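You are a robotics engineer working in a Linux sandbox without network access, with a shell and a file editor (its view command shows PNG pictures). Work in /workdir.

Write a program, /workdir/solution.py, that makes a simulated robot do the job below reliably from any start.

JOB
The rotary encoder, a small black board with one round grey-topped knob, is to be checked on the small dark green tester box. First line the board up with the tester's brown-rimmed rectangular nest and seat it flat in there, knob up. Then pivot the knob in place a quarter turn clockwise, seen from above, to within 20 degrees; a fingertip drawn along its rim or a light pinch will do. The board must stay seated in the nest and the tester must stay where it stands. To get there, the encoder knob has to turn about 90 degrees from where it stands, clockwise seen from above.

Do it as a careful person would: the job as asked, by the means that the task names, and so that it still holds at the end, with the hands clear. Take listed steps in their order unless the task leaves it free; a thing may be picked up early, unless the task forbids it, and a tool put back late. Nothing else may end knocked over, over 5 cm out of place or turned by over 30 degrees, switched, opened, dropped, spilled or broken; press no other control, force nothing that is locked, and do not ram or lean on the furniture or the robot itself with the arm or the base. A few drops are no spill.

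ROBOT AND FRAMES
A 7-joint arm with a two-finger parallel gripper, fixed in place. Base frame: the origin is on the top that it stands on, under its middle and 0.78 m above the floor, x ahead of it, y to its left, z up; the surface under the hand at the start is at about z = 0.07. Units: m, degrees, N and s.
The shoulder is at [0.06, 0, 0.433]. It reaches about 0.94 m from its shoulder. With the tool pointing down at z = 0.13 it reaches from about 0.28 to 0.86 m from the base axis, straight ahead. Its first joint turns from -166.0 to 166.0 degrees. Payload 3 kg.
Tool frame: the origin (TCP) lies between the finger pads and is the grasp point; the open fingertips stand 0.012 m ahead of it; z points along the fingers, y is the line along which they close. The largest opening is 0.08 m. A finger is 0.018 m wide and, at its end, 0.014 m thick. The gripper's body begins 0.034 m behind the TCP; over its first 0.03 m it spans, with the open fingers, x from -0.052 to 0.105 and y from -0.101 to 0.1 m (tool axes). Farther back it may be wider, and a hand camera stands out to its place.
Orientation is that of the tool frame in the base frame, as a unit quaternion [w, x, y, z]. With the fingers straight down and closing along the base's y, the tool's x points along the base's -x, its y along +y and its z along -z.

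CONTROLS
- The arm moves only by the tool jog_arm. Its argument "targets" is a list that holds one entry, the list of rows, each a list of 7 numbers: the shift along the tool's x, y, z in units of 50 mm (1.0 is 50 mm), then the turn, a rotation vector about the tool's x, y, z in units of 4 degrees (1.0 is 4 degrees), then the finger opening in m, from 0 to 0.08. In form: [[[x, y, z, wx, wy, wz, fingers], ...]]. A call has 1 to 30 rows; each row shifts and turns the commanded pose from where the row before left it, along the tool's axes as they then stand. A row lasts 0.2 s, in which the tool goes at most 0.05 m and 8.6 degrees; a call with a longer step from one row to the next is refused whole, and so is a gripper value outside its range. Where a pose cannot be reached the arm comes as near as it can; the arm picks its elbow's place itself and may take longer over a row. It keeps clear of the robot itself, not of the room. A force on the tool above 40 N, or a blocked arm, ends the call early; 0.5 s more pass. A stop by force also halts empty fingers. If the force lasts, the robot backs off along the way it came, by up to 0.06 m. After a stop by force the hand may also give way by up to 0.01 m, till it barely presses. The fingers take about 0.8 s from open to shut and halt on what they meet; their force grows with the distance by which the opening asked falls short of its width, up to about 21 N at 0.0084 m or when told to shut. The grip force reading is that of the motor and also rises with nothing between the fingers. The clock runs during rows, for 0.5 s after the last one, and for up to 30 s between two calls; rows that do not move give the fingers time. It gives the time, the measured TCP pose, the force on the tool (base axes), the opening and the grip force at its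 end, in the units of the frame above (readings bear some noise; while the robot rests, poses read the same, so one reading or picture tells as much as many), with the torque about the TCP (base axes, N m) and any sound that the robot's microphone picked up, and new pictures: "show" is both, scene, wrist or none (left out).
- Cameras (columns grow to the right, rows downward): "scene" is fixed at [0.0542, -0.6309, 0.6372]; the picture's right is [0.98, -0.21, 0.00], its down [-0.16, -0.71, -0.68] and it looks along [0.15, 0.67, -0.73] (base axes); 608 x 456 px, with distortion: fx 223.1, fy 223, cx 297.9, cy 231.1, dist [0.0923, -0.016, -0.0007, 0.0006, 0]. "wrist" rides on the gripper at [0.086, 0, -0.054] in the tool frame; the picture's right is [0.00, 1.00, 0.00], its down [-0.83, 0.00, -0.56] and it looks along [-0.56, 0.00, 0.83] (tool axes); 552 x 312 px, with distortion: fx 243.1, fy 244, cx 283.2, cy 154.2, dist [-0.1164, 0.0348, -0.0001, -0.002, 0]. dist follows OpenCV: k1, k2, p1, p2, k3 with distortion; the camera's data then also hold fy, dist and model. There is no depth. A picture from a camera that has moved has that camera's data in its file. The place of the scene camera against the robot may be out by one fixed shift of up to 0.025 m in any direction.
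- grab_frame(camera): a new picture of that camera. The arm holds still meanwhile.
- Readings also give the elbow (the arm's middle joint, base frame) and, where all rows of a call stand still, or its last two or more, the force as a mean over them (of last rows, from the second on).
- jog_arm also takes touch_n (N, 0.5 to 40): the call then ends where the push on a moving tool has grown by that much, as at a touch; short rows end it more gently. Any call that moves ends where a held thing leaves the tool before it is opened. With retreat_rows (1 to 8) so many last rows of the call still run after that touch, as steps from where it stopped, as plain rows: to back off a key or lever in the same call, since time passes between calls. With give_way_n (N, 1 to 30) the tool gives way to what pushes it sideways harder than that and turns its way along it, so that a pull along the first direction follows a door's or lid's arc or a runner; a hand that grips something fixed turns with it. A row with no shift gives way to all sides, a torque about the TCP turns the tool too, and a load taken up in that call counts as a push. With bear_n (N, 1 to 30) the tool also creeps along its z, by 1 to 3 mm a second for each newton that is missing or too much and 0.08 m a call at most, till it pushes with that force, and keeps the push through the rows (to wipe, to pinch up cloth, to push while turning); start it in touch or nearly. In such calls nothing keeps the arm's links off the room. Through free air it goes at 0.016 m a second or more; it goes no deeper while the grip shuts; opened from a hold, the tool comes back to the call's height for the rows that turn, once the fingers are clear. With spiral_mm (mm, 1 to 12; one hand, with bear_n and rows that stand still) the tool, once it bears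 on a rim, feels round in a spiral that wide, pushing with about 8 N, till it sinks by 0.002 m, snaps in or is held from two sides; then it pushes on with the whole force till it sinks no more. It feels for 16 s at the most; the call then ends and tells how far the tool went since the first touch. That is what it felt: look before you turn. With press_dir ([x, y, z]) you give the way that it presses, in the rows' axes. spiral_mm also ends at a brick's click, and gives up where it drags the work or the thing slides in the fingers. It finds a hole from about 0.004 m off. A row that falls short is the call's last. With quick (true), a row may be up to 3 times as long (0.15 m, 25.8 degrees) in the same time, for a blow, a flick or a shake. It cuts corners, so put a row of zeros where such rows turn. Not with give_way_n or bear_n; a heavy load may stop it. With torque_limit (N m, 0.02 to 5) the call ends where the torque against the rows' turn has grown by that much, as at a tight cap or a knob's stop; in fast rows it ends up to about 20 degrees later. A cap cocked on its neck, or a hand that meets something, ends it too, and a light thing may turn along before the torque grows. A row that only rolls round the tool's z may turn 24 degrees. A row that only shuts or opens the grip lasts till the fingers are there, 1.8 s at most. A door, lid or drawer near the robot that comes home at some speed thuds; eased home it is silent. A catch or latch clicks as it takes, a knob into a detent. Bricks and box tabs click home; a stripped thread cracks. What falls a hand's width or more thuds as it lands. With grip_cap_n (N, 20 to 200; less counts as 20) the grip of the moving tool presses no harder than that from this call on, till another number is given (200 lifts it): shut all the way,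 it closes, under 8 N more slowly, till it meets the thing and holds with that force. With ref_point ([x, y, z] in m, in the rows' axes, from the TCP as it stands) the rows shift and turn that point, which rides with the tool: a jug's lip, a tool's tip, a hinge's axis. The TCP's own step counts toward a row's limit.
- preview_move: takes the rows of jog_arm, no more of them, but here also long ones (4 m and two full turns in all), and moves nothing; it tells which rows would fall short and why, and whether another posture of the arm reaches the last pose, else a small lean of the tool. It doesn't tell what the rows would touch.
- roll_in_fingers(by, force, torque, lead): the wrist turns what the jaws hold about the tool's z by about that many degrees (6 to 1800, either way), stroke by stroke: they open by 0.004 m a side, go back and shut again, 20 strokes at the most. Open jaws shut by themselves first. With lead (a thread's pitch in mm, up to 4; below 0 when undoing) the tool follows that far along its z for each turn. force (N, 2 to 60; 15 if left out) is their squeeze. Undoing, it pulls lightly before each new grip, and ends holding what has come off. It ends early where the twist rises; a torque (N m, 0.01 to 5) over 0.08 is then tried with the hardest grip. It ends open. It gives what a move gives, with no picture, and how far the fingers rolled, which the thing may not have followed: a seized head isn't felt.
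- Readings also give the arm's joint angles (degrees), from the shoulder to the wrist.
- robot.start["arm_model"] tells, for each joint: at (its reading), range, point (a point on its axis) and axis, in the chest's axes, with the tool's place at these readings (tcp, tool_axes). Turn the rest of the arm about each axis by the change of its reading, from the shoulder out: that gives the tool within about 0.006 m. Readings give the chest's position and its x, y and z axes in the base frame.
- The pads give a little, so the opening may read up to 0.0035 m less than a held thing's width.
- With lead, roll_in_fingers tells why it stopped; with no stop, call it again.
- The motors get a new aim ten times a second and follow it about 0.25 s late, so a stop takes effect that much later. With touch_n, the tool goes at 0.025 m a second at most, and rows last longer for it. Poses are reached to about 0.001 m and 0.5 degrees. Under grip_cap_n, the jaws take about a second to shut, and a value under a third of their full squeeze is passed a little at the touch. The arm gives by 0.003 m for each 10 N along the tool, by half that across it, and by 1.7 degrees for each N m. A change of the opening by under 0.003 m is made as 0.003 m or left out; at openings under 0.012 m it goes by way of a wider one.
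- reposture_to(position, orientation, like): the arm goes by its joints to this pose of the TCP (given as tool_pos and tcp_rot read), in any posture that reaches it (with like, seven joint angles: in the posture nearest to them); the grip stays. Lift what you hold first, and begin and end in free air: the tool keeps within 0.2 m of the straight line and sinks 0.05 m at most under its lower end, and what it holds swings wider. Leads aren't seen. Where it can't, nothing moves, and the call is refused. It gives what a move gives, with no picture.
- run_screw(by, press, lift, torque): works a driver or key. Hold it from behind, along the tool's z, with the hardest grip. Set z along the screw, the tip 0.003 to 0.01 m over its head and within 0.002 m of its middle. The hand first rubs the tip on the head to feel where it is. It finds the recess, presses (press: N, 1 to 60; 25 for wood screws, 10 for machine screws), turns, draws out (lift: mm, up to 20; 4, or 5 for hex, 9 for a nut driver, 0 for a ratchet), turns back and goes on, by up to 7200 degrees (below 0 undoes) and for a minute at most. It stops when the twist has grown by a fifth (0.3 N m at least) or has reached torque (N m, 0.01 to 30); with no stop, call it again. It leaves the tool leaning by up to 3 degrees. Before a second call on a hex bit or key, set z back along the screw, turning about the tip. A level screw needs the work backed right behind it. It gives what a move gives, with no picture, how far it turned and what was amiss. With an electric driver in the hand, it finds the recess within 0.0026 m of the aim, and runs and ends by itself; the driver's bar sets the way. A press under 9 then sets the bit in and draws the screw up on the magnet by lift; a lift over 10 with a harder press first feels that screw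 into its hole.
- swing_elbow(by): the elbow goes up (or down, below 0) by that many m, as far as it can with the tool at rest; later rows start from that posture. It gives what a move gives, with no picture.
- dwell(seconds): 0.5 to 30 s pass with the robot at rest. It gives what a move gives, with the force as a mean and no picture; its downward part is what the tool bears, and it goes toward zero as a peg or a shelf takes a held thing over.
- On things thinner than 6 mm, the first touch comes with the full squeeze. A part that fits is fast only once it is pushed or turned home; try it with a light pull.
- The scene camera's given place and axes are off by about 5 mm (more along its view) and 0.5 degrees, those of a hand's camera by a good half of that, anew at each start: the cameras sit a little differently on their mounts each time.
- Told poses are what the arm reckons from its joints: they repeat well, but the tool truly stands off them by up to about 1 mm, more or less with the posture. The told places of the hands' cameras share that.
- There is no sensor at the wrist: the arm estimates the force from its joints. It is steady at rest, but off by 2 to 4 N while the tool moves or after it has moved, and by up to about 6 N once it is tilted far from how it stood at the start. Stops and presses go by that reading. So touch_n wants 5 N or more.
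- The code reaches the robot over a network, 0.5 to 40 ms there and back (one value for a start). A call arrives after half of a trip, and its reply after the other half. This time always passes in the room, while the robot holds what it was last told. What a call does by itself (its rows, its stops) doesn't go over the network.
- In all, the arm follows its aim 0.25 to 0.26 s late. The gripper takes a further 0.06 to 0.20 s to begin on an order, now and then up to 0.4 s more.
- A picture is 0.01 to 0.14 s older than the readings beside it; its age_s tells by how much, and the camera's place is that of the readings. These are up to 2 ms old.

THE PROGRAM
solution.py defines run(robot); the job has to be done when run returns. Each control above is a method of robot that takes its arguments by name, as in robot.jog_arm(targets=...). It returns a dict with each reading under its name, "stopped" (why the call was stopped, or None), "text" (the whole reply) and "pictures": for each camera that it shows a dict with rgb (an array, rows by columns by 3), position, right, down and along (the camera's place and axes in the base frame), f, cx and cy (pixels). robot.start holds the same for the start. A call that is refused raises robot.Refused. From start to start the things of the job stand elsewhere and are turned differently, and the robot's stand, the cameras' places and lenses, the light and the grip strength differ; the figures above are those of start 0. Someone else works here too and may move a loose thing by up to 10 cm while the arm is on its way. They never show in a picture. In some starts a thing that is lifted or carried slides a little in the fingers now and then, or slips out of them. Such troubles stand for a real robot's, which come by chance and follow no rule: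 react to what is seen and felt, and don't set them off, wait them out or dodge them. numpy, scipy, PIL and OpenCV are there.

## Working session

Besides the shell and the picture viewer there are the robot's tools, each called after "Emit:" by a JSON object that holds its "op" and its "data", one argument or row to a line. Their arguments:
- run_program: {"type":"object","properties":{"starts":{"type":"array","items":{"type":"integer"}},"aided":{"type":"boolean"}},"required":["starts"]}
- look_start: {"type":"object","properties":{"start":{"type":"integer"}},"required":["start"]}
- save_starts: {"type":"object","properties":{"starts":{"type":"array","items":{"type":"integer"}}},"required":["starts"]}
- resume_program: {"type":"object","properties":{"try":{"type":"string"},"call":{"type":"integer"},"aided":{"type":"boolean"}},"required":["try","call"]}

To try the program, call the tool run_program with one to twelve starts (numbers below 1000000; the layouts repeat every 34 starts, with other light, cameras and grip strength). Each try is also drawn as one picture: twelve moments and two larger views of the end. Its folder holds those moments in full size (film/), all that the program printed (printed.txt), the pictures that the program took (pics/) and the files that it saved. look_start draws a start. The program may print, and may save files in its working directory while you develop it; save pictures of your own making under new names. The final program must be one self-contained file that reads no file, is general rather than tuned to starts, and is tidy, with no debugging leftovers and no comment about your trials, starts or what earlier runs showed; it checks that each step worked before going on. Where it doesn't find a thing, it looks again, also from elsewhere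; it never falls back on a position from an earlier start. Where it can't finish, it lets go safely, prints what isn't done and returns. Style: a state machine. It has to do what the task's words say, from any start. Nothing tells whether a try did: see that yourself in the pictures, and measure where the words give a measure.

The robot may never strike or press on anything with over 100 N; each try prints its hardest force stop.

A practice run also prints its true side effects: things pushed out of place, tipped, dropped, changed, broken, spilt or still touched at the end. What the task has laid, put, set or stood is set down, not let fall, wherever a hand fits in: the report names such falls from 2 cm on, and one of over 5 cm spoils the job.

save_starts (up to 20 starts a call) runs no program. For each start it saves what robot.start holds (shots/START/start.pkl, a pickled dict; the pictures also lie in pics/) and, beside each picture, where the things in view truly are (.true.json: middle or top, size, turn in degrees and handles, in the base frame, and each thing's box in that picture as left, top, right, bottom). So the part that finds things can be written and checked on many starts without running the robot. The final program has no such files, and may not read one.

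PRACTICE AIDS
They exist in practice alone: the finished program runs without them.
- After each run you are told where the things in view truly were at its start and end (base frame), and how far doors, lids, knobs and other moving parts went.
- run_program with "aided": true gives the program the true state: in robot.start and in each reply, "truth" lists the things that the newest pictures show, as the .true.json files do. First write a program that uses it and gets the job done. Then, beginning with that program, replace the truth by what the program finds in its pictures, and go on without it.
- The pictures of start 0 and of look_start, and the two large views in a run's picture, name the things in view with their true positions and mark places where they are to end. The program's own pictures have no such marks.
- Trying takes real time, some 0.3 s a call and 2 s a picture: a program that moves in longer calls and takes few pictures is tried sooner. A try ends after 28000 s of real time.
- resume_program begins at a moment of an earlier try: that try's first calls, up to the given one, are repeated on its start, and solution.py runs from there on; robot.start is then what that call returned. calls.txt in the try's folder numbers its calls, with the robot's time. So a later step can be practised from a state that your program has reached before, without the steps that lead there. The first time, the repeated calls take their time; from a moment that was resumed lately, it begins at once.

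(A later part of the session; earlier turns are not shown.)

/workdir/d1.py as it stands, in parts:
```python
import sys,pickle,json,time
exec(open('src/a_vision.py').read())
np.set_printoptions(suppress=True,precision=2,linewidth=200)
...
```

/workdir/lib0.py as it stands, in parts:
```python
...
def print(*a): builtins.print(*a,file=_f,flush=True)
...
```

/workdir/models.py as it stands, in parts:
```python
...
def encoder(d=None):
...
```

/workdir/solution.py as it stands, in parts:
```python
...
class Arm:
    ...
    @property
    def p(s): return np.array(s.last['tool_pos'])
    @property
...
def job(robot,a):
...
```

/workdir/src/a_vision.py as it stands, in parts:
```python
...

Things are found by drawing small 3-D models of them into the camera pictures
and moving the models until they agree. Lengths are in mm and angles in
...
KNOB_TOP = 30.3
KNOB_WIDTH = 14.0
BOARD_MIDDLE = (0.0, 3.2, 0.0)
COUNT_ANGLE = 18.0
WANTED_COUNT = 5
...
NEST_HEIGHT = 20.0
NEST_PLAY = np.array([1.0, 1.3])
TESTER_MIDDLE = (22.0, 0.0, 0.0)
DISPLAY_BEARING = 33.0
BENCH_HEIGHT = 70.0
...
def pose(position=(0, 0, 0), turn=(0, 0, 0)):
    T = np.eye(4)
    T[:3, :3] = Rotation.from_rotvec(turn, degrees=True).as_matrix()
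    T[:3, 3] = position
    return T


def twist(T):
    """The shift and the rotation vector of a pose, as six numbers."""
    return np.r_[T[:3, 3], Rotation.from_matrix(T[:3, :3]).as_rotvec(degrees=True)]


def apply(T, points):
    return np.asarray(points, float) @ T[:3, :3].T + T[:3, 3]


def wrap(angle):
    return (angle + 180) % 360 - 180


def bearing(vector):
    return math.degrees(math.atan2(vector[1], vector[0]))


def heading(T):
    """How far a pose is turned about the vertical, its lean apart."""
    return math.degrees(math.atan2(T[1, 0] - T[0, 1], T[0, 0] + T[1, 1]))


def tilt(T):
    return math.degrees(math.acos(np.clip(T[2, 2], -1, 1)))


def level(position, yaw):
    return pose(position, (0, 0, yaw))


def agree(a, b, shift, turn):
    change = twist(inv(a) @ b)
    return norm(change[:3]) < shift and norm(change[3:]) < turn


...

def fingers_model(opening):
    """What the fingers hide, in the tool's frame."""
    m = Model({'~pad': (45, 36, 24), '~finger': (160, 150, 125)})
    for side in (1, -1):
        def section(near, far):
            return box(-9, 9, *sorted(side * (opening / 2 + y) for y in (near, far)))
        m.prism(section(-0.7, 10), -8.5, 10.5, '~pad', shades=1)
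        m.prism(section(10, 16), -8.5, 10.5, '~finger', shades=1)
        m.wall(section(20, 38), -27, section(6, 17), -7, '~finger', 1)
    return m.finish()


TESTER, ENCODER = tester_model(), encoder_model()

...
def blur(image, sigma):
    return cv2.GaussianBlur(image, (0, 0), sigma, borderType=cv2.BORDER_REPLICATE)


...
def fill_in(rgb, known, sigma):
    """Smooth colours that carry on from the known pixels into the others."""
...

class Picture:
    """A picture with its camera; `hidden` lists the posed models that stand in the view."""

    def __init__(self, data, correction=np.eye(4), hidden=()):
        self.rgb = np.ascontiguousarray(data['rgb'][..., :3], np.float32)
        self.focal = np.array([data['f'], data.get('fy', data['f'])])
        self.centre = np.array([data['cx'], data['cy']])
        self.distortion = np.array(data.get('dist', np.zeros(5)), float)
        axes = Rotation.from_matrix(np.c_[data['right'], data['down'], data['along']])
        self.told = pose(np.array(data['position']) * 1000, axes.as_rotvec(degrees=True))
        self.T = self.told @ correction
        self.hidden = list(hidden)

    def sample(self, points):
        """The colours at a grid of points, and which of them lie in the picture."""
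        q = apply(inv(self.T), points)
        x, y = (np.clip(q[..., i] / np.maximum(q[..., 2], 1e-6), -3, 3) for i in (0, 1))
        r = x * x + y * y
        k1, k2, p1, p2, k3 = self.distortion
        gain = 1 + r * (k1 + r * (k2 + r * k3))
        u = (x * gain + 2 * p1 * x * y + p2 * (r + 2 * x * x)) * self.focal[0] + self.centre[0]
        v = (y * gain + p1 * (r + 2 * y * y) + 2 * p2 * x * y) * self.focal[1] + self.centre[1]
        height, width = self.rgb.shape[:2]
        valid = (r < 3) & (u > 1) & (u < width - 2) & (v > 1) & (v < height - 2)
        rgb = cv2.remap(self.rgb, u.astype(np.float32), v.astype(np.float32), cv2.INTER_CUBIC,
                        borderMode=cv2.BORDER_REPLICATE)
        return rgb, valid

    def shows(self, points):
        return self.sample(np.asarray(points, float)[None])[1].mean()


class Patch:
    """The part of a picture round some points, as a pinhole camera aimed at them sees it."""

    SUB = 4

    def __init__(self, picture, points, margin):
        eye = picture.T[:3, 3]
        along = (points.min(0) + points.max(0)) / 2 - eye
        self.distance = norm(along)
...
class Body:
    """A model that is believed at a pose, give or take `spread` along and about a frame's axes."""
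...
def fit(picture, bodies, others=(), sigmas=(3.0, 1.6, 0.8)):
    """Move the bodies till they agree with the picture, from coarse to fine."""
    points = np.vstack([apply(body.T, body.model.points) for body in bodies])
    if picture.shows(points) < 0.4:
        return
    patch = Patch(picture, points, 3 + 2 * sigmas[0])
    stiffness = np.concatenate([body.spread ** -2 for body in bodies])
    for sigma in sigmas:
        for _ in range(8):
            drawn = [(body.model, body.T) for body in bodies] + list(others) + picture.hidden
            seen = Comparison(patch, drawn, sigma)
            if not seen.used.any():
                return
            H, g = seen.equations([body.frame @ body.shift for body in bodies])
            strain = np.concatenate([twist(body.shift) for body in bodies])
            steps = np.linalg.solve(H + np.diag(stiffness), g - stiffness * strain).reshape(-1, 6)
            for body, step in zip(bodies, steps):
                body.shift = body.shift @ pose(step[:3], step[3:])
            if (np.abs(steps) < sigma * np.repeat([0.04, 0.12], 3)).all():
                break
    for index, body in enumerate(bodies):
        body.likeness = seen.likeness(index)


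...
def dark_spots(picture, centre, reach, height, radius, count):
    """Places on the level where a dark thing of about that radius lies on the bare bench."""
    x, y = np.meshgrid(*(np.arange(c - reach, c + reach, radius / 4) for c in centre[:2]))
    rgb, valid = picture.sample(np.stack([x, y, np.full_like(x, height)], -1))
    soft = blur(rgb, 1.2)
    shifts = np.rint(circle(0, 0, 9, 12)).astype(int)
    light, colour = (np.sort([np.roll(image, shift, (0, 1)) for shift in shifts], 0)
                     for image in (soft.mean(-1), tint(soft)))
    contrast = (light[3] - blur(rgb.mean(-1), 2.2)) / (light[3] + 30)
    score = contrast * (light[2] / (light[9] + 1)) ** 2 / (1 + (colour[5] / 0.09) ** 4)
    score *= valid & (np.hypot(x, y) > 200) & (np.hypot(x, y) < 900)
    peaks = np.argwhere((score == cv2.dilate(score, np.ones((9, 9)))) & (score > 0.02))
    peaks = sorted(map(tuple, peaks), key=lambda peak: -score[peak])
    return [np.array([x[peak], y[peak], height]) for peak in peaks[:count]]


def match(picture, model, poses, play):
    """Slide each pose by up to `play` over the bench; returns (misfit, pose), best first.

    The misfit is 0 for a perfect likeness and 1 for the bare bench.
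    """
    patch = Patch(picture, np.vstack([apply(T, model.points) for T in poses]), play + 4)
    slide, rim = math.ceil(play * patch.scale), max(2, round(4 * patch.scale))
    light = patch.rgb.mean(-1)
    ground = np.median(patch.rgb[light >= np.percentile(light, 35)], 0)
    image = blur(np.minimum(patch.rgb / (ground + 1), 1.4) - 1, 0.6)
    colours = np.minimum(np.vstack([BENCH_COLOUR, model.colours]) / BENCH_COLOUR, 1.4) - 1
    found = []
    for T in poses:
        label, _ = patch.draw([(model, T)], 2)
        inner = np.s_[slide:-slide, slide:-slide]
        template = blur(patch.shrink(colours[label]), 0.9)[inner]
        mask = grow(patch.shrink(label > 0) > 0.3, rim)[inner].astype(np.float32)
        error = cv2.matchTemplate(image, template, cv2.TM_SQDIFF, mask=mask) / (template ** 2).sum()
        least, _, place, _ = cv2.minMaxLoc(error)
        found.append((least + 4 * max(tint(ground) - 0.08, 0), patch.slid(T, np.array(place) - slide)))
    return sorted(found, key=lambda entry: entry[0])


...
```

```bash
cd /workdir && python - <<'E'
s=open('src/a_vision.py').read()
a=s.index('def fingers_model'); b=s.index('TESTER, ENCODER =')
s=s[:a]+'''def finger_blocks(opening):
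    """The corners of convex blocks that enclose the fingers, in the tool's frame."""
    blocks = []
    for sections in (((10.5, -0.7, 15), (-8.5, -0.7, 17)), ((-7, 6, 17), (-27, 18, 38)),
                     ((-24, 16, 38), (-50, 10, 38))):
        for side in (1, -1):
            blocks.append([(x, side * (opening / 2 + y), z)
                           for z, *span in sections for y in span for x in (-9, 9)])
    return np.array(blocks)


'''+s[b:]
a=s.index('class Picture'); b=s.index('class Patch')
s=s[:a]+'''class Picture:
    """A picture with its camera, and the part of it that is not hidden."""

    def __init__(self, data, correction=np.eye(4), blocks=()):
        self.rgb = np.ascontiguousarray(data['rgb'][..., :3], np.float32)
        self.focal = np.array([data['f'], data.get('fy', data['f'])])
        self.centre = np.array([data['cx'], data['cy']])
        self.distortion = np.array(data.get('dist', np.zeros(5)), float)
        axes = Rotation.from_matrix(np.c_[data['right'], data['down'], data['along']])
        self.told = pose(np.array(data['position']) * 1000, axes.as_rotvec(degrees=True))
        self.T = self.told @ correction
        self.visible = np.pad(np.ones(np.array(self.rgb.shape[:2]) - 4, np.uint8), 2)
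        for block in blocks:
            cv2.fillConvexPoly(self.visible, cv2.convexHull(np.rint(self.pixels(block)).astype(np.int32)), 0)

    def pixels(self, points):
        q = apply(inv(self.T), points)
        flat = q[..., :2] / np.maximum(q[..., 2:], 1e-6)
        flat /= np.maximum(norm(flat, axis=-1, keepdims=True) / 2.2, 1)
        x, y = flat[..., 0], flat[..., 1]
        r = x * x + y * y
        k1, k2, p1, p2, k3 = self.distortion
        gain = 1 + r * (k1 + r * (k2 + r * k3))
        bent = [x * gain + 2 * p1 * x * y + p2 * (r + 2 * x * x),
                y * gain + p1 * (r + 2 * y * y) + 2 * p2 * x * y]
        return (np.stack(bent, -1) * self.focal + self.centre).astype(np.float32)

    def sample(self, points):
        """The colours at a grid of points, and which of them can be seen."""
        uv = self.pixels(points)
        return (cv2.remap(self.rgb, uv, None, cv2.INTER_CUBIC, borderMode=cv2.BORDER_REPLICATE),
                cv2.remap(self.visible, uv, None, cv2.INTER_NEAREST) > 0)

    def shows(self, points):
        return self.sample(points[None])[1].mean()


'''+s[b:]
s=s.replace(" + list(others) + picture.hidden"," + list(others)").replace("if picture.shows(points) < 0.4:","if picture.shows(points) < 0.2:")
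s=s.replace("image = blur(np.minimum(patch.rgb / (ground + 1), 1.4) - 1, 0.6)","image = blur((np.minimum(patch.rgb / (ground + 1), 1.4) - 1) * patch.valid[..., None], 0.6)")
s=s.replace("    soft = blur(rgb, 1.2)\n","    rgb = np.where(valid[..., None], rgb, fill_in(rgb, valid, 3))\n    soft = blur(rgb, 1.2)\n")
s+='''

# ------------------------------------------------------ reading the display

# Strokes on a grid of 9 x 9 points, each point given by its column and its row from below.
DIGITS = ('48 17 04 11 40 71 84 77 48', '06 48 58 50, 00 80', '06 28 68 86 75 12 00 80',
          '07 28 68 77 76 44 73 82 60 20 01', '60 68 58 03 02 82', '78 18 14 45 65 83 82 60 20 01',
          '77 68 38 16 04 02 30 60 82 83 65 35 03', '08 88 87 43 30',
          '44 15 07 28 68 87 75 44 13 01 20 60 81 73 44', '11 20 50 72 84 86 58 28 06 05 23 53 85')
SIGNS = {1: '04 84, 41 47', -1: '24 64'}


def glyph_likeness(picture, nest, middle, glyphs):
    """How well each glyph matches the display's character whose middle lies at that x."""
    density, play = 4, 1.25
    x, y = np.meshgrid(np.arange(-4.25 - play, 4.25 + play, 1 / density),
                       np.arange(-6 - play, 6 + play, 1 / density))
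    rgb, valid = picture.sample(apply(nest, np.stack([x + middle, y + 17, np.zeros_like(x)], -1)))
    if not valid.all():
        return np.zeros(len(glyphs))
    scores = []
    for glyph in glyphs:
        canvas = np.zeros((48, 34), np.uint8)
        for stroke in glyph.split(','):
            points = np.array([[int(c) for c in point] for point in stroke.split()])
            points = ((points - 4) * (0.68, 1.06) + (4.25, 6)) * density
            cv2.polylines(canvas, [np.rint(points).astype(np.int32)], False, 255, 7)
        template = blur(canvas.astype(np.float32), 1.8)
        scores.append(cv2.matchTemplate(rgb[..., 1].copy(), template, cv2.TM_CCOEFF_NORMED).max())
    return np.array(scores)


def read_count(picture, nest):
    """The count that the tester shows, or None where it shows none that can be read."""
    digits = glyph_likeness(picture, nest, 31.7, DIGITS)
    signs = glyph_likeness(picture, nest, 23.9, list(SIGNS.values()))
    if digits.max() < 0.7 or signs.max() < 0.6:
        return None
    return list(SIGNS)[signs.argmax()] * int(digits.argmax())
'''
open('src/a_vision.py','w').write(s)
E
cat > d3.py <<'E'
import sys,pickle,json,time
exec(open('src/a_vision.py').read())
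np.set_printoptions(suppress=True,precision=2,linewidth=200)
def load(r): return pickle.load(open(f'runs/{r}/log.pkl','rb'))
def toolT(l):
    T=np.eye(4); T[:3,:3]=l['R']; T[:3,3]=l['p']*1000; return T
def tr(l): return {x['name']:x for x in l['truth']}
def P6(v): return pose(v[:3],v[3:])
tb=pickle.load(open('tb.pkl','rb'))
for r in ('006_start1','006_start9'):
  for l in load(r):
    if not(l['tag'] in('seated2','end','over','T') or l['tag'].startswith('cnt')): continue
    pic=Picture(l['pic'],P6(tb['cam',r]),apply(toolT(l),finger_blocks(l['last']['gripper_width']*1000)))
    n=tr(l)['encoder nest']; T=level(np.array(n['top'])*1000,n['yaw'])
    b=Body(TESTER,T,[2,2,.5,.1,.1,1]); e=Body(ENCODER,T@pose([0,-3,0]),[2,2,.5,.3,.3,3]); t0=time.time()
    fit(pic,[b,e] if l['tag'] not in('T','over') else [b])
    print(l['tag'],round(time.time()-t0,1),round(b.likeness,2),round(e.likeness,2),read_count(pic,b.T),glyph_likeness(pic,b.T,31.7,DIGITS),glyph_likeness(pic,b.T,23.9,list(SIGNS.values())))
ims=[]
for r in ('006_start1','006_start9'):
  for t in ('Ehi','grip'):
    l=[x for x in load(r) if x['tag']==t][-1]
    pic=Picture(l['pic'],P6(tb['cam',r]),apply(toolT(l),finger_blocks(l['last']['gripper_width']*1000)))
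    im=l['pic']['rgb'][...,::-1].copy(); im[pic.visible!=cv2.erode(pic.visible,np.ones((3,3)))]=(0,0,255); ims.append(im[150:])
cv2.imwrite('view/z.png',np.vstack([np.hstack(ims[:2]),np.hstack(ims[2:])]))
E
python d3.py
```

```text
over 0.1 0.95 0.0 None [0.27 0.23 0.19 0.18 0.26 0.26 0.3  0.48 0.29 0.32] [0.06 0.03]
T 0.2 0.94 0.0 None [0.26 0.28 0.2  0.2  0.33 0.27 0.34 0.47 0.26 0.33] [0.1  0.06]
T 0.3 0.94 0.0 None [0.26 0.27 0.2  0.19 0.31 0.26 0.33 0.48 0.27 0.32] [0.07 0.03]
T 0.2 0.94 0.0 None [0.27 0.25 0.21 0.18 0.27 0.26 0.31 0.49 0.27 0.31] [0.05 0.03]
T 0.5 0.94 0.0 None [0.26 0.27 0.19 0.18 0.26 0.26 0.3  0.48 0.26 0.3 ] [0.02 0.02]
T 0.4 0.96 0.0 None [0.26 0.28 0.19 0.2  0.28 0.29 0.32 0.48 0.27 0.31] [ 0.01 -0.  ]
T 0.4 0.94 0.0 None [0.26 0.29 0.2  0.21 0.29 0.27 0.32 0.46 0.25 0.3 ] [0.07 0.05]
T 0.2 0.97 0.0 None [0.26 0.27 0.19 0.18 0.3  0.26 0.33 0.47 0.27 0.32] [0.08 0.05]
T 0.1 0.94 0.0 None [0.29 0.25 0.19 0.19 0.3  0.26 0.33 0.48 0.28 0.35] [0.12 0.09]
seated2 0.8 0.93 0.89 0 [0.96 0.58 0.48 0.55 0.56 0.64 0.82 0.43 0.73 0.81] [0.98 0.67]
cnt1 0.8 0.92 0.82 None [0. 0. 0. 0. 0. 0. 0. 0. 0. 0.] [0.99 0.67]
cnt2 0.5 0.91 0.81 None [0. 0. 0. 0. 0. 0. 0. 0. 0. 0.] [0.98 0.66]
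cnt3 0.5 0.88 0.89 3 [0.67 0.77 0.71 0.92 0.6  0.68 0.64 0.59 0.81 0.72] [0.98 0.68]
cnt4 0.7 0.87 0.88 None [0.52 0.45 0.29 0.41 0.96 0.41 0.67 0.36 0.51 0.58] [0.2  0.07]
cnt5 0.7 0.9 0.87 None [0.16 0.16 0.07 0.34 0.4  0.32 0.19 0.45 0.3  0.39] [-0.15 -0.02]
cnt6 0.4 0.91 0.84 None [0.34 0.2  0.13 0.11 0.44 0.31 0.38 0.27 0.25 0.21] [0.88 0.73]
cnt7 0.5 0.9 0.89 7 [0.5  0.57 0.62 0.6  0.39 0.32 0.31 0.94 0.49 0.6 ] [0.94 0.69]
cnt8 0.6 0.85 0.81 None [0. 0. 0. 0. 0. 0. 0. 0. 0. 0.] [0.95 0.69]
cnt9 0.7 0.83 0.8 None [0. 0. 0. 0. 0. 0. 0. 0. 0. 0.] [0.97 0.68]
end 0.5 0.83 0.83 9 [0.78 0.59 0.56 0.67 0.59 0.72 0.72 0.52 0.82 0.92] [0.97 0.69]
over 0.1 0.96 0.0 None [0.24 0.22 0.17 0.16 0.29 0.23 0.29 0.48 0.28 0.32] [0.04 0.01]
T 0.5 0.94 0.0 None [0.26 0.29 0.19 0.21 0.32 0.27 0.34 0.46 0.26 0.32] [0.09 0.06]
T 0.4 0.95 0.0 None [0.27 0.27 0.2  0.2  0.31 0.27 0.32 0.47 0.27 0.33] [0.07 0.03]
T 0.2 0.94 0.0 None [0.26 0.27 0.2  0.18 0.27 0.25 0.3  0.47 0.26 0.3 ] [0.04 0.03]
T 0.3 0.94 0.0 None [0.26 0.27 0.2  0.18 0.26 0.28 0.31 0.47 0.28 0.31] [-0.   -0.01]
T 0.3 0.96 0.0 None [0.27 0.29 0.19 0.2  0.27 0.29 0.32 0.47 0.27 0.3 ] [-0.01 -0.01]
T 0.4 0.95 0.0 None [0.26 0.3  0.2  0.21 0.29 0.27 0.32 0.46 0.26 0.29] [0.05 0.03]
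T 0.2 0.96 0.0 None [0.26 0.29 0.2  0.2  0.31 0.28 0.33 0.47 0.26 0.32] [0.07 0.05]
T 0.1 0.95 0.0 None [0.25 0.26 0.19 0.18 0.31 0.27 0.32 0.49 0.28 0.32] [0.07 0.03]
seated2 0.6 0.93 0.92 0 [0.96 0.58 0.49 0.55 0.55 0.63 0.81 0.43 0.73 0.81] [0.98 0.67]
cnt1 0.6 0.93 0.76 None [0. 0. 0. 0. 0. 0. 0. 0. 0. 0.] [0.99 0.64]
cnt2 0.5 0.92 0.78 2 [0.48 0.7  0.94 0.72 0.53 0.5  0.48 0.69 0.74 0.62] [0.98 0.65]
cnt3 0.5 0.89 0.88 3 [0.66 0.77 0.72 0.92 0.59 0.68 0.65 0.58 0.81 0.72] [0.97 0.66]
cnt4 0.7 0.88 0.85 None [0.41 0.38 0.34 0.47 0.92 0.32 0.56 0.31 0.48 0.53] [ 0.02 -0.04]
cnt5 0.6 0.9 0.86 None [-0.01  0.1  -0.   -0.08 -0.06  0.01 -0.05  0.13 -0.16 -0.04] [-0.18 -0.08]
cnt6 0.6 0.91 0.83 None [0.41 0.16 0.3  0.14 0.65 0.43 0.57 0.34 0.49 0.44] [0.93 0.66]
cnt7 0.5 0.91 0.89 7 [0.51 0.57 0.62 0.62 0.37 0.33 0.31 0.96 0.51 0.61] [0.92 0.65]
cnt8 0.5 0.87 0.84 None [0. 0. 0. 0. 0. 0. 0. 0. 0. 0.] [0.94 0.68]
cnt9 0.8 0.83 0.79 None [0. 0. 0. 0. 0. 0. 0. 0. 0. 0.] [0.97 0.67]
end 0.4 0.86 0.88 9 [0.78 0.59 0.56 0.68 0.57 0.71 0.71 0.5  0.82 0.92] [0.97 0.67]
```

View /workdir/view/z.png

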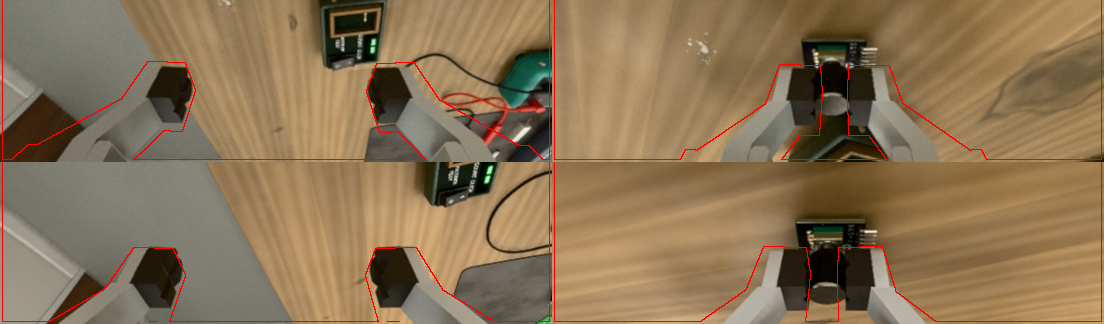

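```bash
cd /workdir && cat > src/b_arm.py <<'E'


# ------------------------------------------------------------------ the arm

DOWN = np.diag([-1.0, 1.0, -1.0, 1.0])
WIDE, AROUND_KNOB, LIGHT_PINCH, SHUT = 80.0, 45.0, 12.0, 0.0

# The wrist turns freely this far to either side of a yaw that is set off from the arm's bearing.
WRIST_MIDDLE, WRIST_FREEDOM = 50.0, 112.0


def hand_pose(position, yaw, pitch=0.0):
    """The tool pointing down, its camera looking along `yaw`."""
    return level(position, yaw) @ DOWN @ pose(turn=(0, pitch, 0))


def wrist_angle(position, yaw):
    """How far the wrist is from the middle of its range with the tool so placed."""
    return wrap(yaw - bearing(position) - WRIST_MIDDLE)


def wrist_yaw(position, angle):
    return bearing(position) + WRIST_MIDDLE + np.clip(angle, -WRIST_FREEDOM, WRIST_FREEDOM)


class Arm:
    """Moves of the tool to poses in the base frame, and pictures from the two cameras."""

    def __init__(self, robot):
        self.robot, self.reply = robot, robot.start
        self.opening = self.width
        self.mount = inv(self.T) @ Picture(robot.start['pictures']['wrist']).told
        self.correction = np.eye(4)

    @property
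    def T(self):
        w, x, y, z = self.reply['tcp_rot']
        turn = Rotation.from_quat([x, y, z, w]).as_rotvec(degrees=True)
        return pose(np.array(self.reply['tool_pos']) * 1000, turn)

    @property
    def position(self):
        return self.T[:3, 3]

    @property
    def yaw(self):
        return heading(self.T @ DOWN)

    @property
    def width(self):
        return self.reply['gripper_width'] * 1000

    def jog(self, steps, **options):
        """Run steps given in the tool's axes; False where they were stopped."""
        rows = [[*map(float, np.array(step) / np.repeat([50, 4], 3)), self.opening / 1000] for step in steps]
        for first in range(0, len(rows), 30):
            self.reply = self.robot.jog_arm(targets=[rows[first:first + 30]], **options)
            if self.reply['stopped']:
                return False
        return True

    def move(self, goal, stride=40.0, swing=7.5, **options):
        """Go straight to a pose, easing in and out and turning the way the wrist allows."""
        ends = []
        for T in (self.T, goal):
            position, yaw = T[:3, 3], heading(T @ DOWN)
            lean = twist(inv(level(position, yaw)) @ T @ DOWN)[3:]
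            ends.append(np.r_[position, bearing(position) + WRIST_MIDDLE + wrist_angle(position, yaw), lean])
        way = ends[1] - ends[0]
        count = math.ceil(max(norm(way[:3]) / stride, norm(way[3:]) / swing, 0.1))
        paces = np.r_[0, 0.5, np.ones(count - 1), 0.5] / count
        points = ends[0] + np.outer(np.cumsum(paces), way)
        path = [level(p[:3], p[3]) @ pose(turn=p[4:]) @ DOWN for p in points]
        return self.jog([twist(inv(a) @ b) for a, b in zip(path, path[1:])], **options)

    def shift(self, vector, stride=20.0, **options):
        """Go by a vector in the base frame without turning."""
        count = math.ceil(norm(vector) / stride + 1e-6)
        return self.jog([np.r_[self.T[:3, :3].T @ vector / count, 0, 0, 0]] * count, **options)

    def rise(self, height, stride=20.0):
        """Go straight up to a height, unless the tool is above it."""
        way = height - self.position[2]
        return way < 1 or self.shift([0, 0, way], stride)

    def settle(self, position):
        """Creep to the nearest place that the arm can take; it moves in steps of a millimetre."""
        for _ in range(5):
            error = position - self.position
            error *= np.abs(error) > 0.6
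            if not error.any():
                break
            self.shift(np.sign(error) * np.maximum(np.abs(error) - 0.7, 0.6))

    def grip(self, opening):
        self.opening = opening
        self.jog([np.zeros(6)])

    def viewpoint(self, target, yaw, distance, pitch=0.0):
        """The tool's pose that puts a point in the middle of the wrist camera's picture."""
        T = hand_pose((0, 0, 0), yaw, pitch)
        T[:3, 3] = target - apply(T @ self.mount @ self.correction, (0, 0, distance))
        return T

    def look(self):
        data = self.robot.grab_frame(camera='wrist')['pictures']['wrist']
        return Picture(data, self.correction, apply(self.T, finger_blocks(self.width)))

    def overview(self):
        return Picture(self.robot.grab_frame(camera='scene')['pictures']['scene'])
E
cat > src/c_job.py <<'E'


# ------------------------------------------------------------------ the job

GRIP_HEIGHT = KNOB_TOP - 2.0
CARRY_HEIGHT = NEST_HEIGHT + 14.0
OVER_RIM = 7.0
LOOKOUT_HEIGHT = 190.0
SLACK = 3.0

ON_BENCH = (5, 5, 0.5, 0.3, 0.3, 8)
STANDING_STILL = (2, 2, 0.3, 0.1, 0.1, 1.5)
IN_FINGERS = (2, 1, 2, 2, 6, 4)


def camera_correction(views, nest):
    """The wrist camera's true pose in its told one, and the tester's, from views all round it."""
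    corners = np.array([(x, y, z) for x in (-17, 60) for y in (-28, 28) for z in (-5, 5)], float)

    def image(camera, T):
        q = apply(inv(camera) @ T, corners)
        return (q[:, :2] / q[:, 2:]).ravel() * 250

    def errors(v):
        correction, T = pose(v[:3], v[3:6]), nest @ level(v[6:9], v[9])
        misfits = [image(picture.told @ correction, T) - image(picture.T, seen) for picture, seen in views]
        doubts = np.r_[v[:3] / 6, v[3:6] / 0.5, (T[2, 3] - BENCH_HEIGHT - NEST_HEIGHT) / 1.0]
        return np.r_[np.concatenate(misfits), doubts]

    v = least_squares(errors, np.zeros(10)).x
    return pose(v[:3], v[3:6]), nest @ level(v[6:9], v[9]), np.abs(errors(v)[:-7]).max()


class Job:
    """The states of the job. Each one returns the state that follows, or None at the end."""

    def __init__(self, robot):
        self.arm = Arm(robot)
        self.bench = BENCH_HEIGHT
        self.nest = None
        self.encoder = None
        self.held = None
        self.count = None
        self.seated = False
        self.turns = 0
        self.trouble = ''

    def run(self):
        state, visits = self.find_tester, {}
        while state:
            visits[state] = visits.get(state, 0) + 1
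            if visits[state] > 12:
                state = self.fail('the step "%s" did not work' % state.__name__)
            state = state()

    def fail(self, trouble):
        self.trouble = trouble
        return self.give_up

    # ---- looking

    def search(self, model, rests, lookout):
        """Turn on the spot and yield what may be the thing, first where the scene camera sees it."""
        arm = self.arm
        for limit in (0.45, 0.7):
            arm.rise(lookout[2])
            hints = [found[0] for found in sightings(arm.overview(), model, rests, (0, 0), 900, self.bench, 12)]
            angles = [wrist_angle(lookout, bearing(T[:3, 3] - lookout)) for misfit, T in hints[:1]]
            for angle in angles + [-110, -37, 37, 110]:
                arm.rise(lookout[2])
                arm.move(hand_pose(lookout, wrist_yaw(lookout, angle)))
                for found in sightings(arm.look(), model, rests, lookout, 600, self.bench):
                    if found[0][0] < limit:
                        yield found[0][1]

    def recognise(self, picture, model, rests, place, reach):
        """The thing's pose where a close picture shows it near a place, else None."""
        for found in sightings(picture, model, rests, place, reach, self.bench, 4):
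            bodies = []
            for misfit, T in found:
                if misfit < 0.8 and not any(agree(T, body.belief, 30, 40) for body in bodies):
                    bodies.append(Body(model, T, (5, 5, 3, 1, 1, 8), level(T[:3, 3], 0)))
            for body in bodies[:3]:
                fit(picture, [body])
            best = max(bodies, key=lambda body: body.likeness, default=None)
            if best and best.likeness > 0.75:
                return best.T
        return None

    def visit(self, model, rests, T):
        """Go and look closely at something that was seen from afar."""
        arm, place = self.arm, np.r_[T[:2, 3], self.bench + 15]
        goal = arm.viewpoint(place, wrist_yaw(place, 0.5 * wrist_angle(place, arm.yaw)), 190)
        arm.rise(goal[2, 3])
        arm.move(goal)
        return self.recognise(arm.look(), model, rests, place, 170)

    def measure_encoder(self):
        """Look at the encoder where it is believed to stand; None where it is not there."""
        picture = self.arm.look()
        body = Body(ENCODER, self.encoder, ON_BENCH, level(self.encoder[:3, 3], 0))
        fit(picture, [body], [(TESTER, self.nest)])
        return body.T if body.likeness > 0.7 else None

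    def measure_load(self, with_nest):
        """Look at the encoder in the fingers, and at the nest under it."""
        picture, tool = self.arm.look(), self.arm.T
        bodies = [Body(ENCODER, tool @ self.held, IN_FINGERS, tool)]
        if with_nest:
            bodies.append(Body(TESTER, self.nest, STANDING_STILL))
        fit(picture, bodies, [] if with_nest else [(TESTER, self.nest)], (2.0, 1.2, 0.8))
        self.held = inv(tool) @ bodies[0].T
        self.nest = bodies[-1].T if with_nest else self.nest
        return min(body.likeness for body in bodies) > 0.55

    def seat(self, height=0.0):
        """The encoder's pose in the middle of the nest, or that much above it."""
        return self.nest @ pose((0, 0, height)) @ inv(pose(BOARD_MIDDLE))

    def holding(self):
        return self.arm.opening == SHUT and self.arm.width > 5

    # ---- states

    def find_tester(self):
        rests = [pose((0, 0, NEST_HEIGHT))]
        for guess in self.search(TESTER, rests, self.arm.position):
            self.nest = self.visit(TESTER, rests, guess)
            if self.nest is not None:
                return self.calibrate
        return self.fail('the tester was not found')

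    def calibrate(self):
        """The wrist camera is not quite where it is told to be: measure it on the tester."""
        arm, views = self.arm, []
        middle = apply(self.nest, TESTER_MIDDLE)
        for angle, distance, pitch in ((-85, 135, 0), (-30, 150, 22), (10, 135, 0), (95, 135, 0)):
            arm.move(arm.viewpoint(middle, wrist_yaw(middle, angle), distance, pitch))
            picture = arm.look()
            body = Body(TESTER, self.nest, (15, 15, 15, 2, 2, 5))
            fit(picture, [body], sigmas=(8.0, 5.0, 3.0, 1.6, 0.8))
            if body.likeness < 0.8:
                return self.find_tester
            views.append((picture, body.T))
            arm.correction, self.nest, error = camera_correction(views, level(self.nest[:3, 3], heading(self.nest)))
        self.bench = self.nest[2, 3] - NEST_HEIGHT
        return self.find_encoder if error < 2.5 else self.calibrate

    def find_encoder(self):
        rests = [np.eye(4)]
        lookout = np.r_[self.nest[:2, 3], self.bench + LOOKOUT_HEIGHT]
        for guess in self.search(ENCODER, rests, lookout):
            self.encoder = self.visit(ENCODER, rests, guess)
            if self.encoder is not None:
                return self.grasp
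        return self.fail('the encoder was not found')

    def find_again(self):
        """The encoder has moved: look round where it was."""
        self.arm.rise(self.bench + 90)
        self.arm.grip(WIDE)
        found = self.visit(ENCODER, [np.eye(4)], self.encoder)
        if found is None:
            return self.find_encoder
        self.encoder = found
        return self.grasp

    def grasp_yaw(self):
        """A yaw at the knob that leaves the wrist room to line the board up, best across the board."""
        def cost(offset):
            angles = [abs(wrist_angle(T[:3, 3], heading(T) + offset)) for T in (self.encoder, self.nest)]
            return 10 * max(max(angles) - WRIST_FREEDOM, 0) + abs(offset)
        return heading(self.encoder) + min(range(-180, 180, 5), key=cost)

    def grasp(self):
        arm, offset = self.arm, self.grasp_yaw() - heading(self.encoder)
        arm.opening = AROUND_KNOB
        for height in (60, 25, 25, 0):
            goal = hand_pose(apply(self.encoder, (0, 0, GRIP_HEIGHT + height)), heading(self.encoder) + offset)
            if not arm.move(goal, stride=40 if height else 10):
                return self.find_again
            arm.settle(goal[:3, 3])
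            seen = self.measure_encoder()
            if seen is None or not agree(seen, self.encoder, 1.5 if height == 0 else 6, 6):
                return self.find_again
            self.encoder = level(seen[:3, 3], heading(seen))
        arm.grip(SHUT)
        seen = self.measure_encoder()
        if seen is None or abs(arm.width - KNOB_WIDTH) > 2:
            arm.grip(AROUND_KNOB)
            return self.find_again
        self.held = inv(arm.T) @ seen
        return self.carry

    def carry(self):
        arm = self.arm
        self.encoder = arm.T @ self.held
        arm.shift([0, 0, self.bench + CARRY_HEIGHT - self.encoder[2, 3]], stride=8)
        if not self.holding():
            return self.find_again
        self.measure_load(False)
        arm.move(self.seat(CARRY_HEIGHT - NEST_HEIGHT) @ inv(self.held), stride=20, swing=6)
        self.encoder = arm.T @ self.held
        if not self.holding():
            return self.find_again
        return self.line_up

    def line_up(self):
        arm = self.arm
        for attempt in range(6):
            if not self.holding():
                return self.find_again
            self.measure_load(True)
            goal = self.seat(OVER_RIM) @ inv(self.held)
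            error = twist(inv(self.seat(OVER_RIM)) @ arm.T @ self.held)
            if norm(error[3:]) > 1.2 or abs(error[2]) > 1.5:
                arm.move(goal, stride=5, swing=3)
                continue
            steps = [np.array([x, y, 0.0]) for x in range(-4, 5) for y in range(-4, 5)]
            def misfit(step):
                return (np.abs(error[:2] + step @ self.nest[:3, :2]) / NEST_PLAY).max() + 0.1 * norm(step)
            step = min(steps, key=misfit)
            if not step.any():
                return self.lower
            arm.settle(arm.position + step)
        return self.lower

    def lower(self):
        arm = self.arm
        height = (inv(self.nest) @ arm.T @ self.held)[2, 3]
        goal = arm.position[2] - height + 0.3
        arm.shift([0, 0, goal - arm.position[2]], stride=1.5, touch_n=5)
        if not self.holding():
            return self.find_again
        if arm.position[2] > goal + 2:
            arm.shift([0, 0, 6], stride=3)
            return self.line_up
        self.measure_load(True)
        arm.grip(AROUND_KNOB)
        self.encoder = self.seat()
        return self.inspect

    def inspect(self):
        """Look at the board in the nest and at the display, from a side where the knob hides neither."""
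        arm = self.arm
        arm.rise(self.nest[2, 3] + KNOB_TOP + 25, stride=10)
        middle = apply(self.nest, (12, 5, 5))
        angle = next(angle for angle in (90, 60, 30, 0, -30, -60, -90) if
                     abs(wrap(wrist_yaw(middle, angle) - heading(self.nest) - DISPLAY_BEARING)) > 75)
        arm.opening = WIDE
        arm.move(arm.viewpoint(middle, wrist_yaw(middle, angle), 140))
        picture = arm.look()
        board, tester = Body(ENCODER, self.seat(), (2, 2, 2, 4, 4, 4)), Body(TESTER, self.nest, STANDING_STILL)
        fit(picture, [board, tester])
        self.nest, self.encoder = tester.T, board.T
        self.count = read_count(picture, self.nest)
        self.seated = board.likeness > 0.65 and agree(board.T, self.seat(), 3, 8)
        if not self.seated:
            return self.fail('the board is not seated')
        return self.finish if self.count == WANTED_COUNT else self.turn

    def turn(self):
        arm = self.arm
        angle = (WANTED_COUNT - (self.count or 0)) * COUNT_ANGLE
        angle += math.copysign(SLACK, angle)
        knob = apply(self.encoder, (0, 0, GRIP_HEIGHT))
        yaw = wrist_yaw(knob, math.copysign(90, angle))
        arm.opening = AROUND_KNOB
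        arm.move(hand_pose(knob + (0, 0, 25), yaw))
        arm.move(hand_pose(knob, yaw), stride=10)
        arm.settle(knob)
        arm.grip(LIGHT_PINCH)
        arm.move(arm.T @ pose(turn=(0, 0, angle)), swing=4)
        arm.grip(AROUND_KNOB)
        self.turns += 1
        return self.inspect

    def finish(self):
        self.arm.rise(self.bench + LOOKOUT_HEIGHT)
        print('The board is seated and the knob is turned a quarter turn clockwise.')

    def give_up(self):
        self.arm.grip(WIDE)
        self.arm.rise(self.bench + LOOKOUT_HEIGHT)
        print('Not done: %s.' % self.trouble)


def run(robot):
    Job(robot).run()
E
cat > src/z_dev.py <<'E'


# ================= development harness =================
import pickle as _pk, time as _tm, traceback as _tb
_LOG=[]; _JOB=[None]; _STATE=['']; _DBG=open('dbg.txt','w') if not globals().get('OFFLINE') else None
def _say(*a):
    if _DBG: print(*a,file=_DBG,flush=True)
    else: print(*a)
np.set_printoptions(suppress=True,precision=2,linewidth=200)
_TRUTH={}
class _Rec:
    def __init__(s,r): s.r=r; s.start=r.start; s.Refused=r.Refused; _LOG.append(dict(call='start',reply=dict(r.start),state=''))
    def __getattr__(s,name):
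        def f(**kw):
            rep=getattr(s.r,name)(**kw); j=_JOB[0]
            _LOG.append(dict(call=name,kw=kw,reply=dict(rep),state=_STATE[0],nest=j.nest,encoder=j.encoder,held=j.held,corr=j.arm.correction,tool=j.arm.T,width=j.arm.width,bench=j.bench))
            if name=='grab_frame' and rep.get('truth') is not None:
                _TRUTH.clear(); _TRUTH.update({t['name']:t for t in rep['truth']})
                e,k,n=(_TRUTH.get(x,{}) for x in('rotary encoder','encoder knob','encoder nest'))
                _say(f'  #{len(_LOG)-1} pic {kw["camera"]} true enc',e.get('centre'),e.get('yaw'),e.get('tilt'),'knob',k.get('centre'),k.get('now'),'nest',n.get('top'),n.get('yaw'))
            elif name=='grab_frame': _say(f'  #{len(_LOG)-1} pic {kw["camera"]}')
            else: _say(f'  #{len(_LOG)-1} {name} t',rep['time_s'],'p',np.array(rep['tool_pos'])*1000,'F',rep['wrist_force'],'w',rep['gripper_width'],rep['grip_force'],'j7',rep['joint angles'][6],'el',rep['elbow'][2],rep.get('heard') or '',rep['stopped'] or '')
            return rep
        return f
_fit=fit
def fit(picture,bodies,*a,**k):
    _fit(picture,bodies,*a,**k)
    _say('    fit',*[f"{'E' if b.model is ENCODER else 'T'} like {b.likeness:.2f} at {b.T[:3,3]} yaw {heading(b.T):.1f} tilt {tilt(b.T):.1f} shift {twist(b.shift)};" for b in bodies])
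    if len(bodies)==2: _say('      board in nest',twist(inv(bodies[1].T)@bodies[0].T@pose(BOARD_MIDDLE)))
_sight=sightings
def sightings(*a,**k):
    F=_sight(*a,**k); _say('    sight',[(round(float(f[0][0]),2),*f[0][1][:2,3].round().astype(int).tolist()) for f in F[:4]]); return F
_cc=camera_correction
def camera_correction(*a):
    r=_cc(*a); _say('    cal',twist(r[0]),twist(r[1]),round(r[2],2)); return r
_rc=read_count
def read_count(p,n):
    r=_rc(p,n); _say('    count',r,glyph_likeness(p,n,31.7,DIGITS)); return r
def _wrap(name):
    f=getattr(Job,name)
    def g(self):
        _STATE[0]=name; _say('STATE',name); _SEQ.append(name); return f(self)
    g.__name__=name; setattr(Job,name,g)
_SEQ=[]
import inspect as _ins
for _n in [n for n,f in vars(Job).items() if callable(f) and f.__code__.co_argcount==1 and n not in('run','holding','grasp_yaw','measure_encoder') and not n.startswith('_') and n not in globals().get('NOT_STATES',())]: _wrap(_n)
def run(robot):
    r=_Rec(robot); _JOB[0]=Job(r)
    try: _JOB[0].run()
    except Exception: _say(_tb.format_exc()); print(_tb.format_exc()[-600:])
    finally:
        print(' '.join(_SEQ[3:]))
        if _DBG: _pk.dump(_LOG,open('log.pkl','wb'))
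E
cat > build.sh <<'E'
#!/bin/bash
cd /workdir
cat src/a_vision.py src/b_arm.py src/c_job.py > core.py
if [ "$1" = final ]; then cp core.py solution.py; else cat core.py src/z_dev.py > solution.py; fi
python -c "import ast;ast.parse(open('solution.py').read())" && wc -l solution.py
E
chmod +x build.sh && ./build.sh
```

```text
1010 solution.py
```

Emit:
{"op": "run_program", "data": {
  "starts": [0,3],
  "aided": true
}}

```text
start 0: the program ran to its end; ended at 82 s after 55 calls; force stops 0; side effects: none; picture: runs/007_start0/film.png
truly, at the start (base frame, m): rotary encoder middle [0.167, -0.462, 0.077], turned -14.0 degrees; encoder nest top [0.349, -0.462, 0.09], turned -45.0 degrees; encoder knob middle [0.166, -0.465, 0.093], turned to 0.0 degrees (shut 0.0, open 360.0); hot plate switch middle [0.456, -0.256, 0.097], turned to -12.0 degrees (shut -12.0, open 12.0); positioning module middle [0.576, -0.011, 0.36], turned -44.0 degrees; capacitor middle [0.523, 0.029, 0.437], turned -45.0 degrees; display module middle [0.616, -0.045, 0.293], turned -42.0 degrees; motion sensor board middle [0.667, -0.099, 0.297], turned -39.0 degrees; reflow hot plate middle [0.54, -0.231, 0.104], turned -45.0 degrees; display module middle [0.578, -0.006, 0.293], turned -46.0 degrees; positioning drawer middle [0.614, -0.008, 0.37], slid to 0.0 (shut 0.0, open 0.115); motion sensor board middle [0.702, -0.135, 0.297], turned -37.0 degrees; spares drawer middle [0.704, -0.098, 0.435], slid to 0.0 (shut 0.0, open 0.115); relays drawer middle [0.704, -0.098, 0.37], slid to 0.0 (shut 0.0, open 0.115); displays drawer middle [0.614, -0.008, 0.304], slid to 0.0 (shut 0.0, open 0.115); capacitor middle [0.472, 0.08, 0.437], turned -44.0 degrees
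truly, at the end (base frame, m): rotary encoder middle [0.348, -0.459, 0.097], turned -46.0 degrees; encoder nest top [0.348, -0.46, 0.09], turned -46.0 degrees; encoder knob middle [0.345, -0.461, 0.113], turned to 92.4 degrees (shut 0.0, open 360.0); encoder tester switch middle [0.375, -0.503, 0.094], turned to 12.0 degrees (shut -12.0, open 12.0); encoder tester middle [0.363, -0.476, 0.083], turned -46.0 degrees; probe lead middle [0.543, -0.483, 0.077]; hot plate switch middle [0.456, -0.256, 0.097], turned to -12.0 degrees (shut -12.0, open 12.0); probe lead middle [0.612, -0.456, 0.08]; meter dial middle [0.629, -0.36, 0.11], turned to -60.0 degrees (shut -60.0, open 60.0); tare button middle [0.245, -0.204, 0.089], slid to -0.0 (shut 0.0, open 0.002); reflow hot plate middle [0.54, -0.231, 0.104], turned -45.0 degrees; multimeter middle [0.634, -0.356, 0.093], turned -45.0 degrees; parts scale middle [0.255, -0.155, 0.08], turned -45.0 degrees; test probe middle [0.707, -0.544, 0.077], turned -45.0 degrees; test probe middle [0.743, -0.509, 0.077], turned -45.0 degrees; power resistor middle [0.758, -0.458, 0.077], turned -45.0 degrees
truly, parts that move: encoder knob turns from 0 (shut) to 360 (open) degrees: 0 at the start, 0 to 92.4 on the way, 92.4 at the end; hot plate switch turns from -12 (shut) to 12 (open) degrees: -12 at the start, -12 to -12 on the way, -12 at the end; positioning drawer slides from 0 (shut) to 115 (open) mm: 0 at the start, 0 to 0 on the way, 0 at the end; spares drawer slides from 0 (shut) to 115 (open) mm: 0 at the start, 0 to 0 on the way, 0 at the end; relays drawer slides from 0 (shut) to 115 (open) mm: 0 at the start, 0 to 0 on the way, 0 at the end; displays drawer slides from 0 (shut) to 115 (open) mm: 0 at the start, 0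 to 0 on the way, 0 at the end; tare button slides from 0 (shut) to 2 (open) mm: -0 at the start, -0 to -0 on the way, -0 at the end; grey fan rotor turns from 0 (shut) to 360 (open) degrees: -0 at the start, -0 to -0 on the way, -0 at the end
The board is seated and the knob is turned a quarter turn clockwise.
grasp carry line_up lower inspect turn inspect finish

start 3: the program ran to its end; ended at 99 s after 70 calls; force stops 0; side effects: none; picture: runs/007_start3/film.png
truly, at the start (base frame, m): rotary encoder middle [0.407, -0.174, 0.077], turned -137.0 degrees; encoder nest top [0.635, 0.02, 0.09], turned 0.0 degrees; encoder knob middle [0.405, -0.172, 0.093], turned to 0.0 degrees (shut 0.0, open 360.0)
truly, at the end (base frame, m): rotary encoder middle [0.639, 0.024, 0.097], turned -1.0 degrees; encoder nest top [0.638, 0.021, 0.09], turned -1.0 degrees; encoder knob middle [0.639, 0.02, 0.113], turned to 129.1 degrees (shut 0.0, open 360.0); encoder tester switch middle [0.688, 0.009, 0.094], turned to 12.0 degrees (shut -12.0, open 12.0); encoder tester middle [0.66, 0.02, 0.083], turned -1.0 degrees; hot plate switch middle [0.603, 0.241, 0.097], turned to -12.0 degrees (shut -12.0, open 12.0); probe lead middle [0.826, 0.142, 0.077]; probe lead middle [0.855, 0.21, 0.08]; tare button middle [0.38, 0.129, 0.089], slid to -0.0 (shut 0.0, open 0.002); reflow hot plate middle [0.645, 0.318, 0.104], turned 0.0 degrees; meter dial middle [0.8, 0.29, 0.11], turned to -60.0 degrees (shut -60.0, open 60.0); multimeter middle [0.8, 0.296, 0.093], turned 0.0 degrees; parts scale middle [0.352, 0.17, 0.08], turned 0.0 degrees; test probe middle [0.985, 0.215, 0.077], turned 0.0 degrees; test probe middle [0.985, 0.265, 0.077], turned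 0.0 degrees
truly, parts that move: encoder knob turns from 0 (shut) to 360 (open) degrees: 0 at the start, 0 to 129.1 on the way, 129.1 at the end; encoder tester switch turns from -12 (shut) to 12 (open) degrees: 12 at the start, 12 to 12 on the way, 12 at the end; hot plate switch turns from -12 (shut) to 12 (open) degrees: -12 at the start, -12 to -12 on the way, -12 at the end; meter dial turns from -60 (shut) to 60 (open) degrees: -60 at the start, -60 to -60 on the way, -60 at the end; grey fan switch turns from -12 (shut) to 12 (open) degrees: -12 at the start, -12 to -12 on the way, -12 at the end; tare button slides from 0 (shut) to 2 (open) mm: -0 at the start, -0 to -0 on the way, -0 at the end
Not done: the board is not seated.
grasp carry line_up lower inspect turn inspect turn inspect give_up
```

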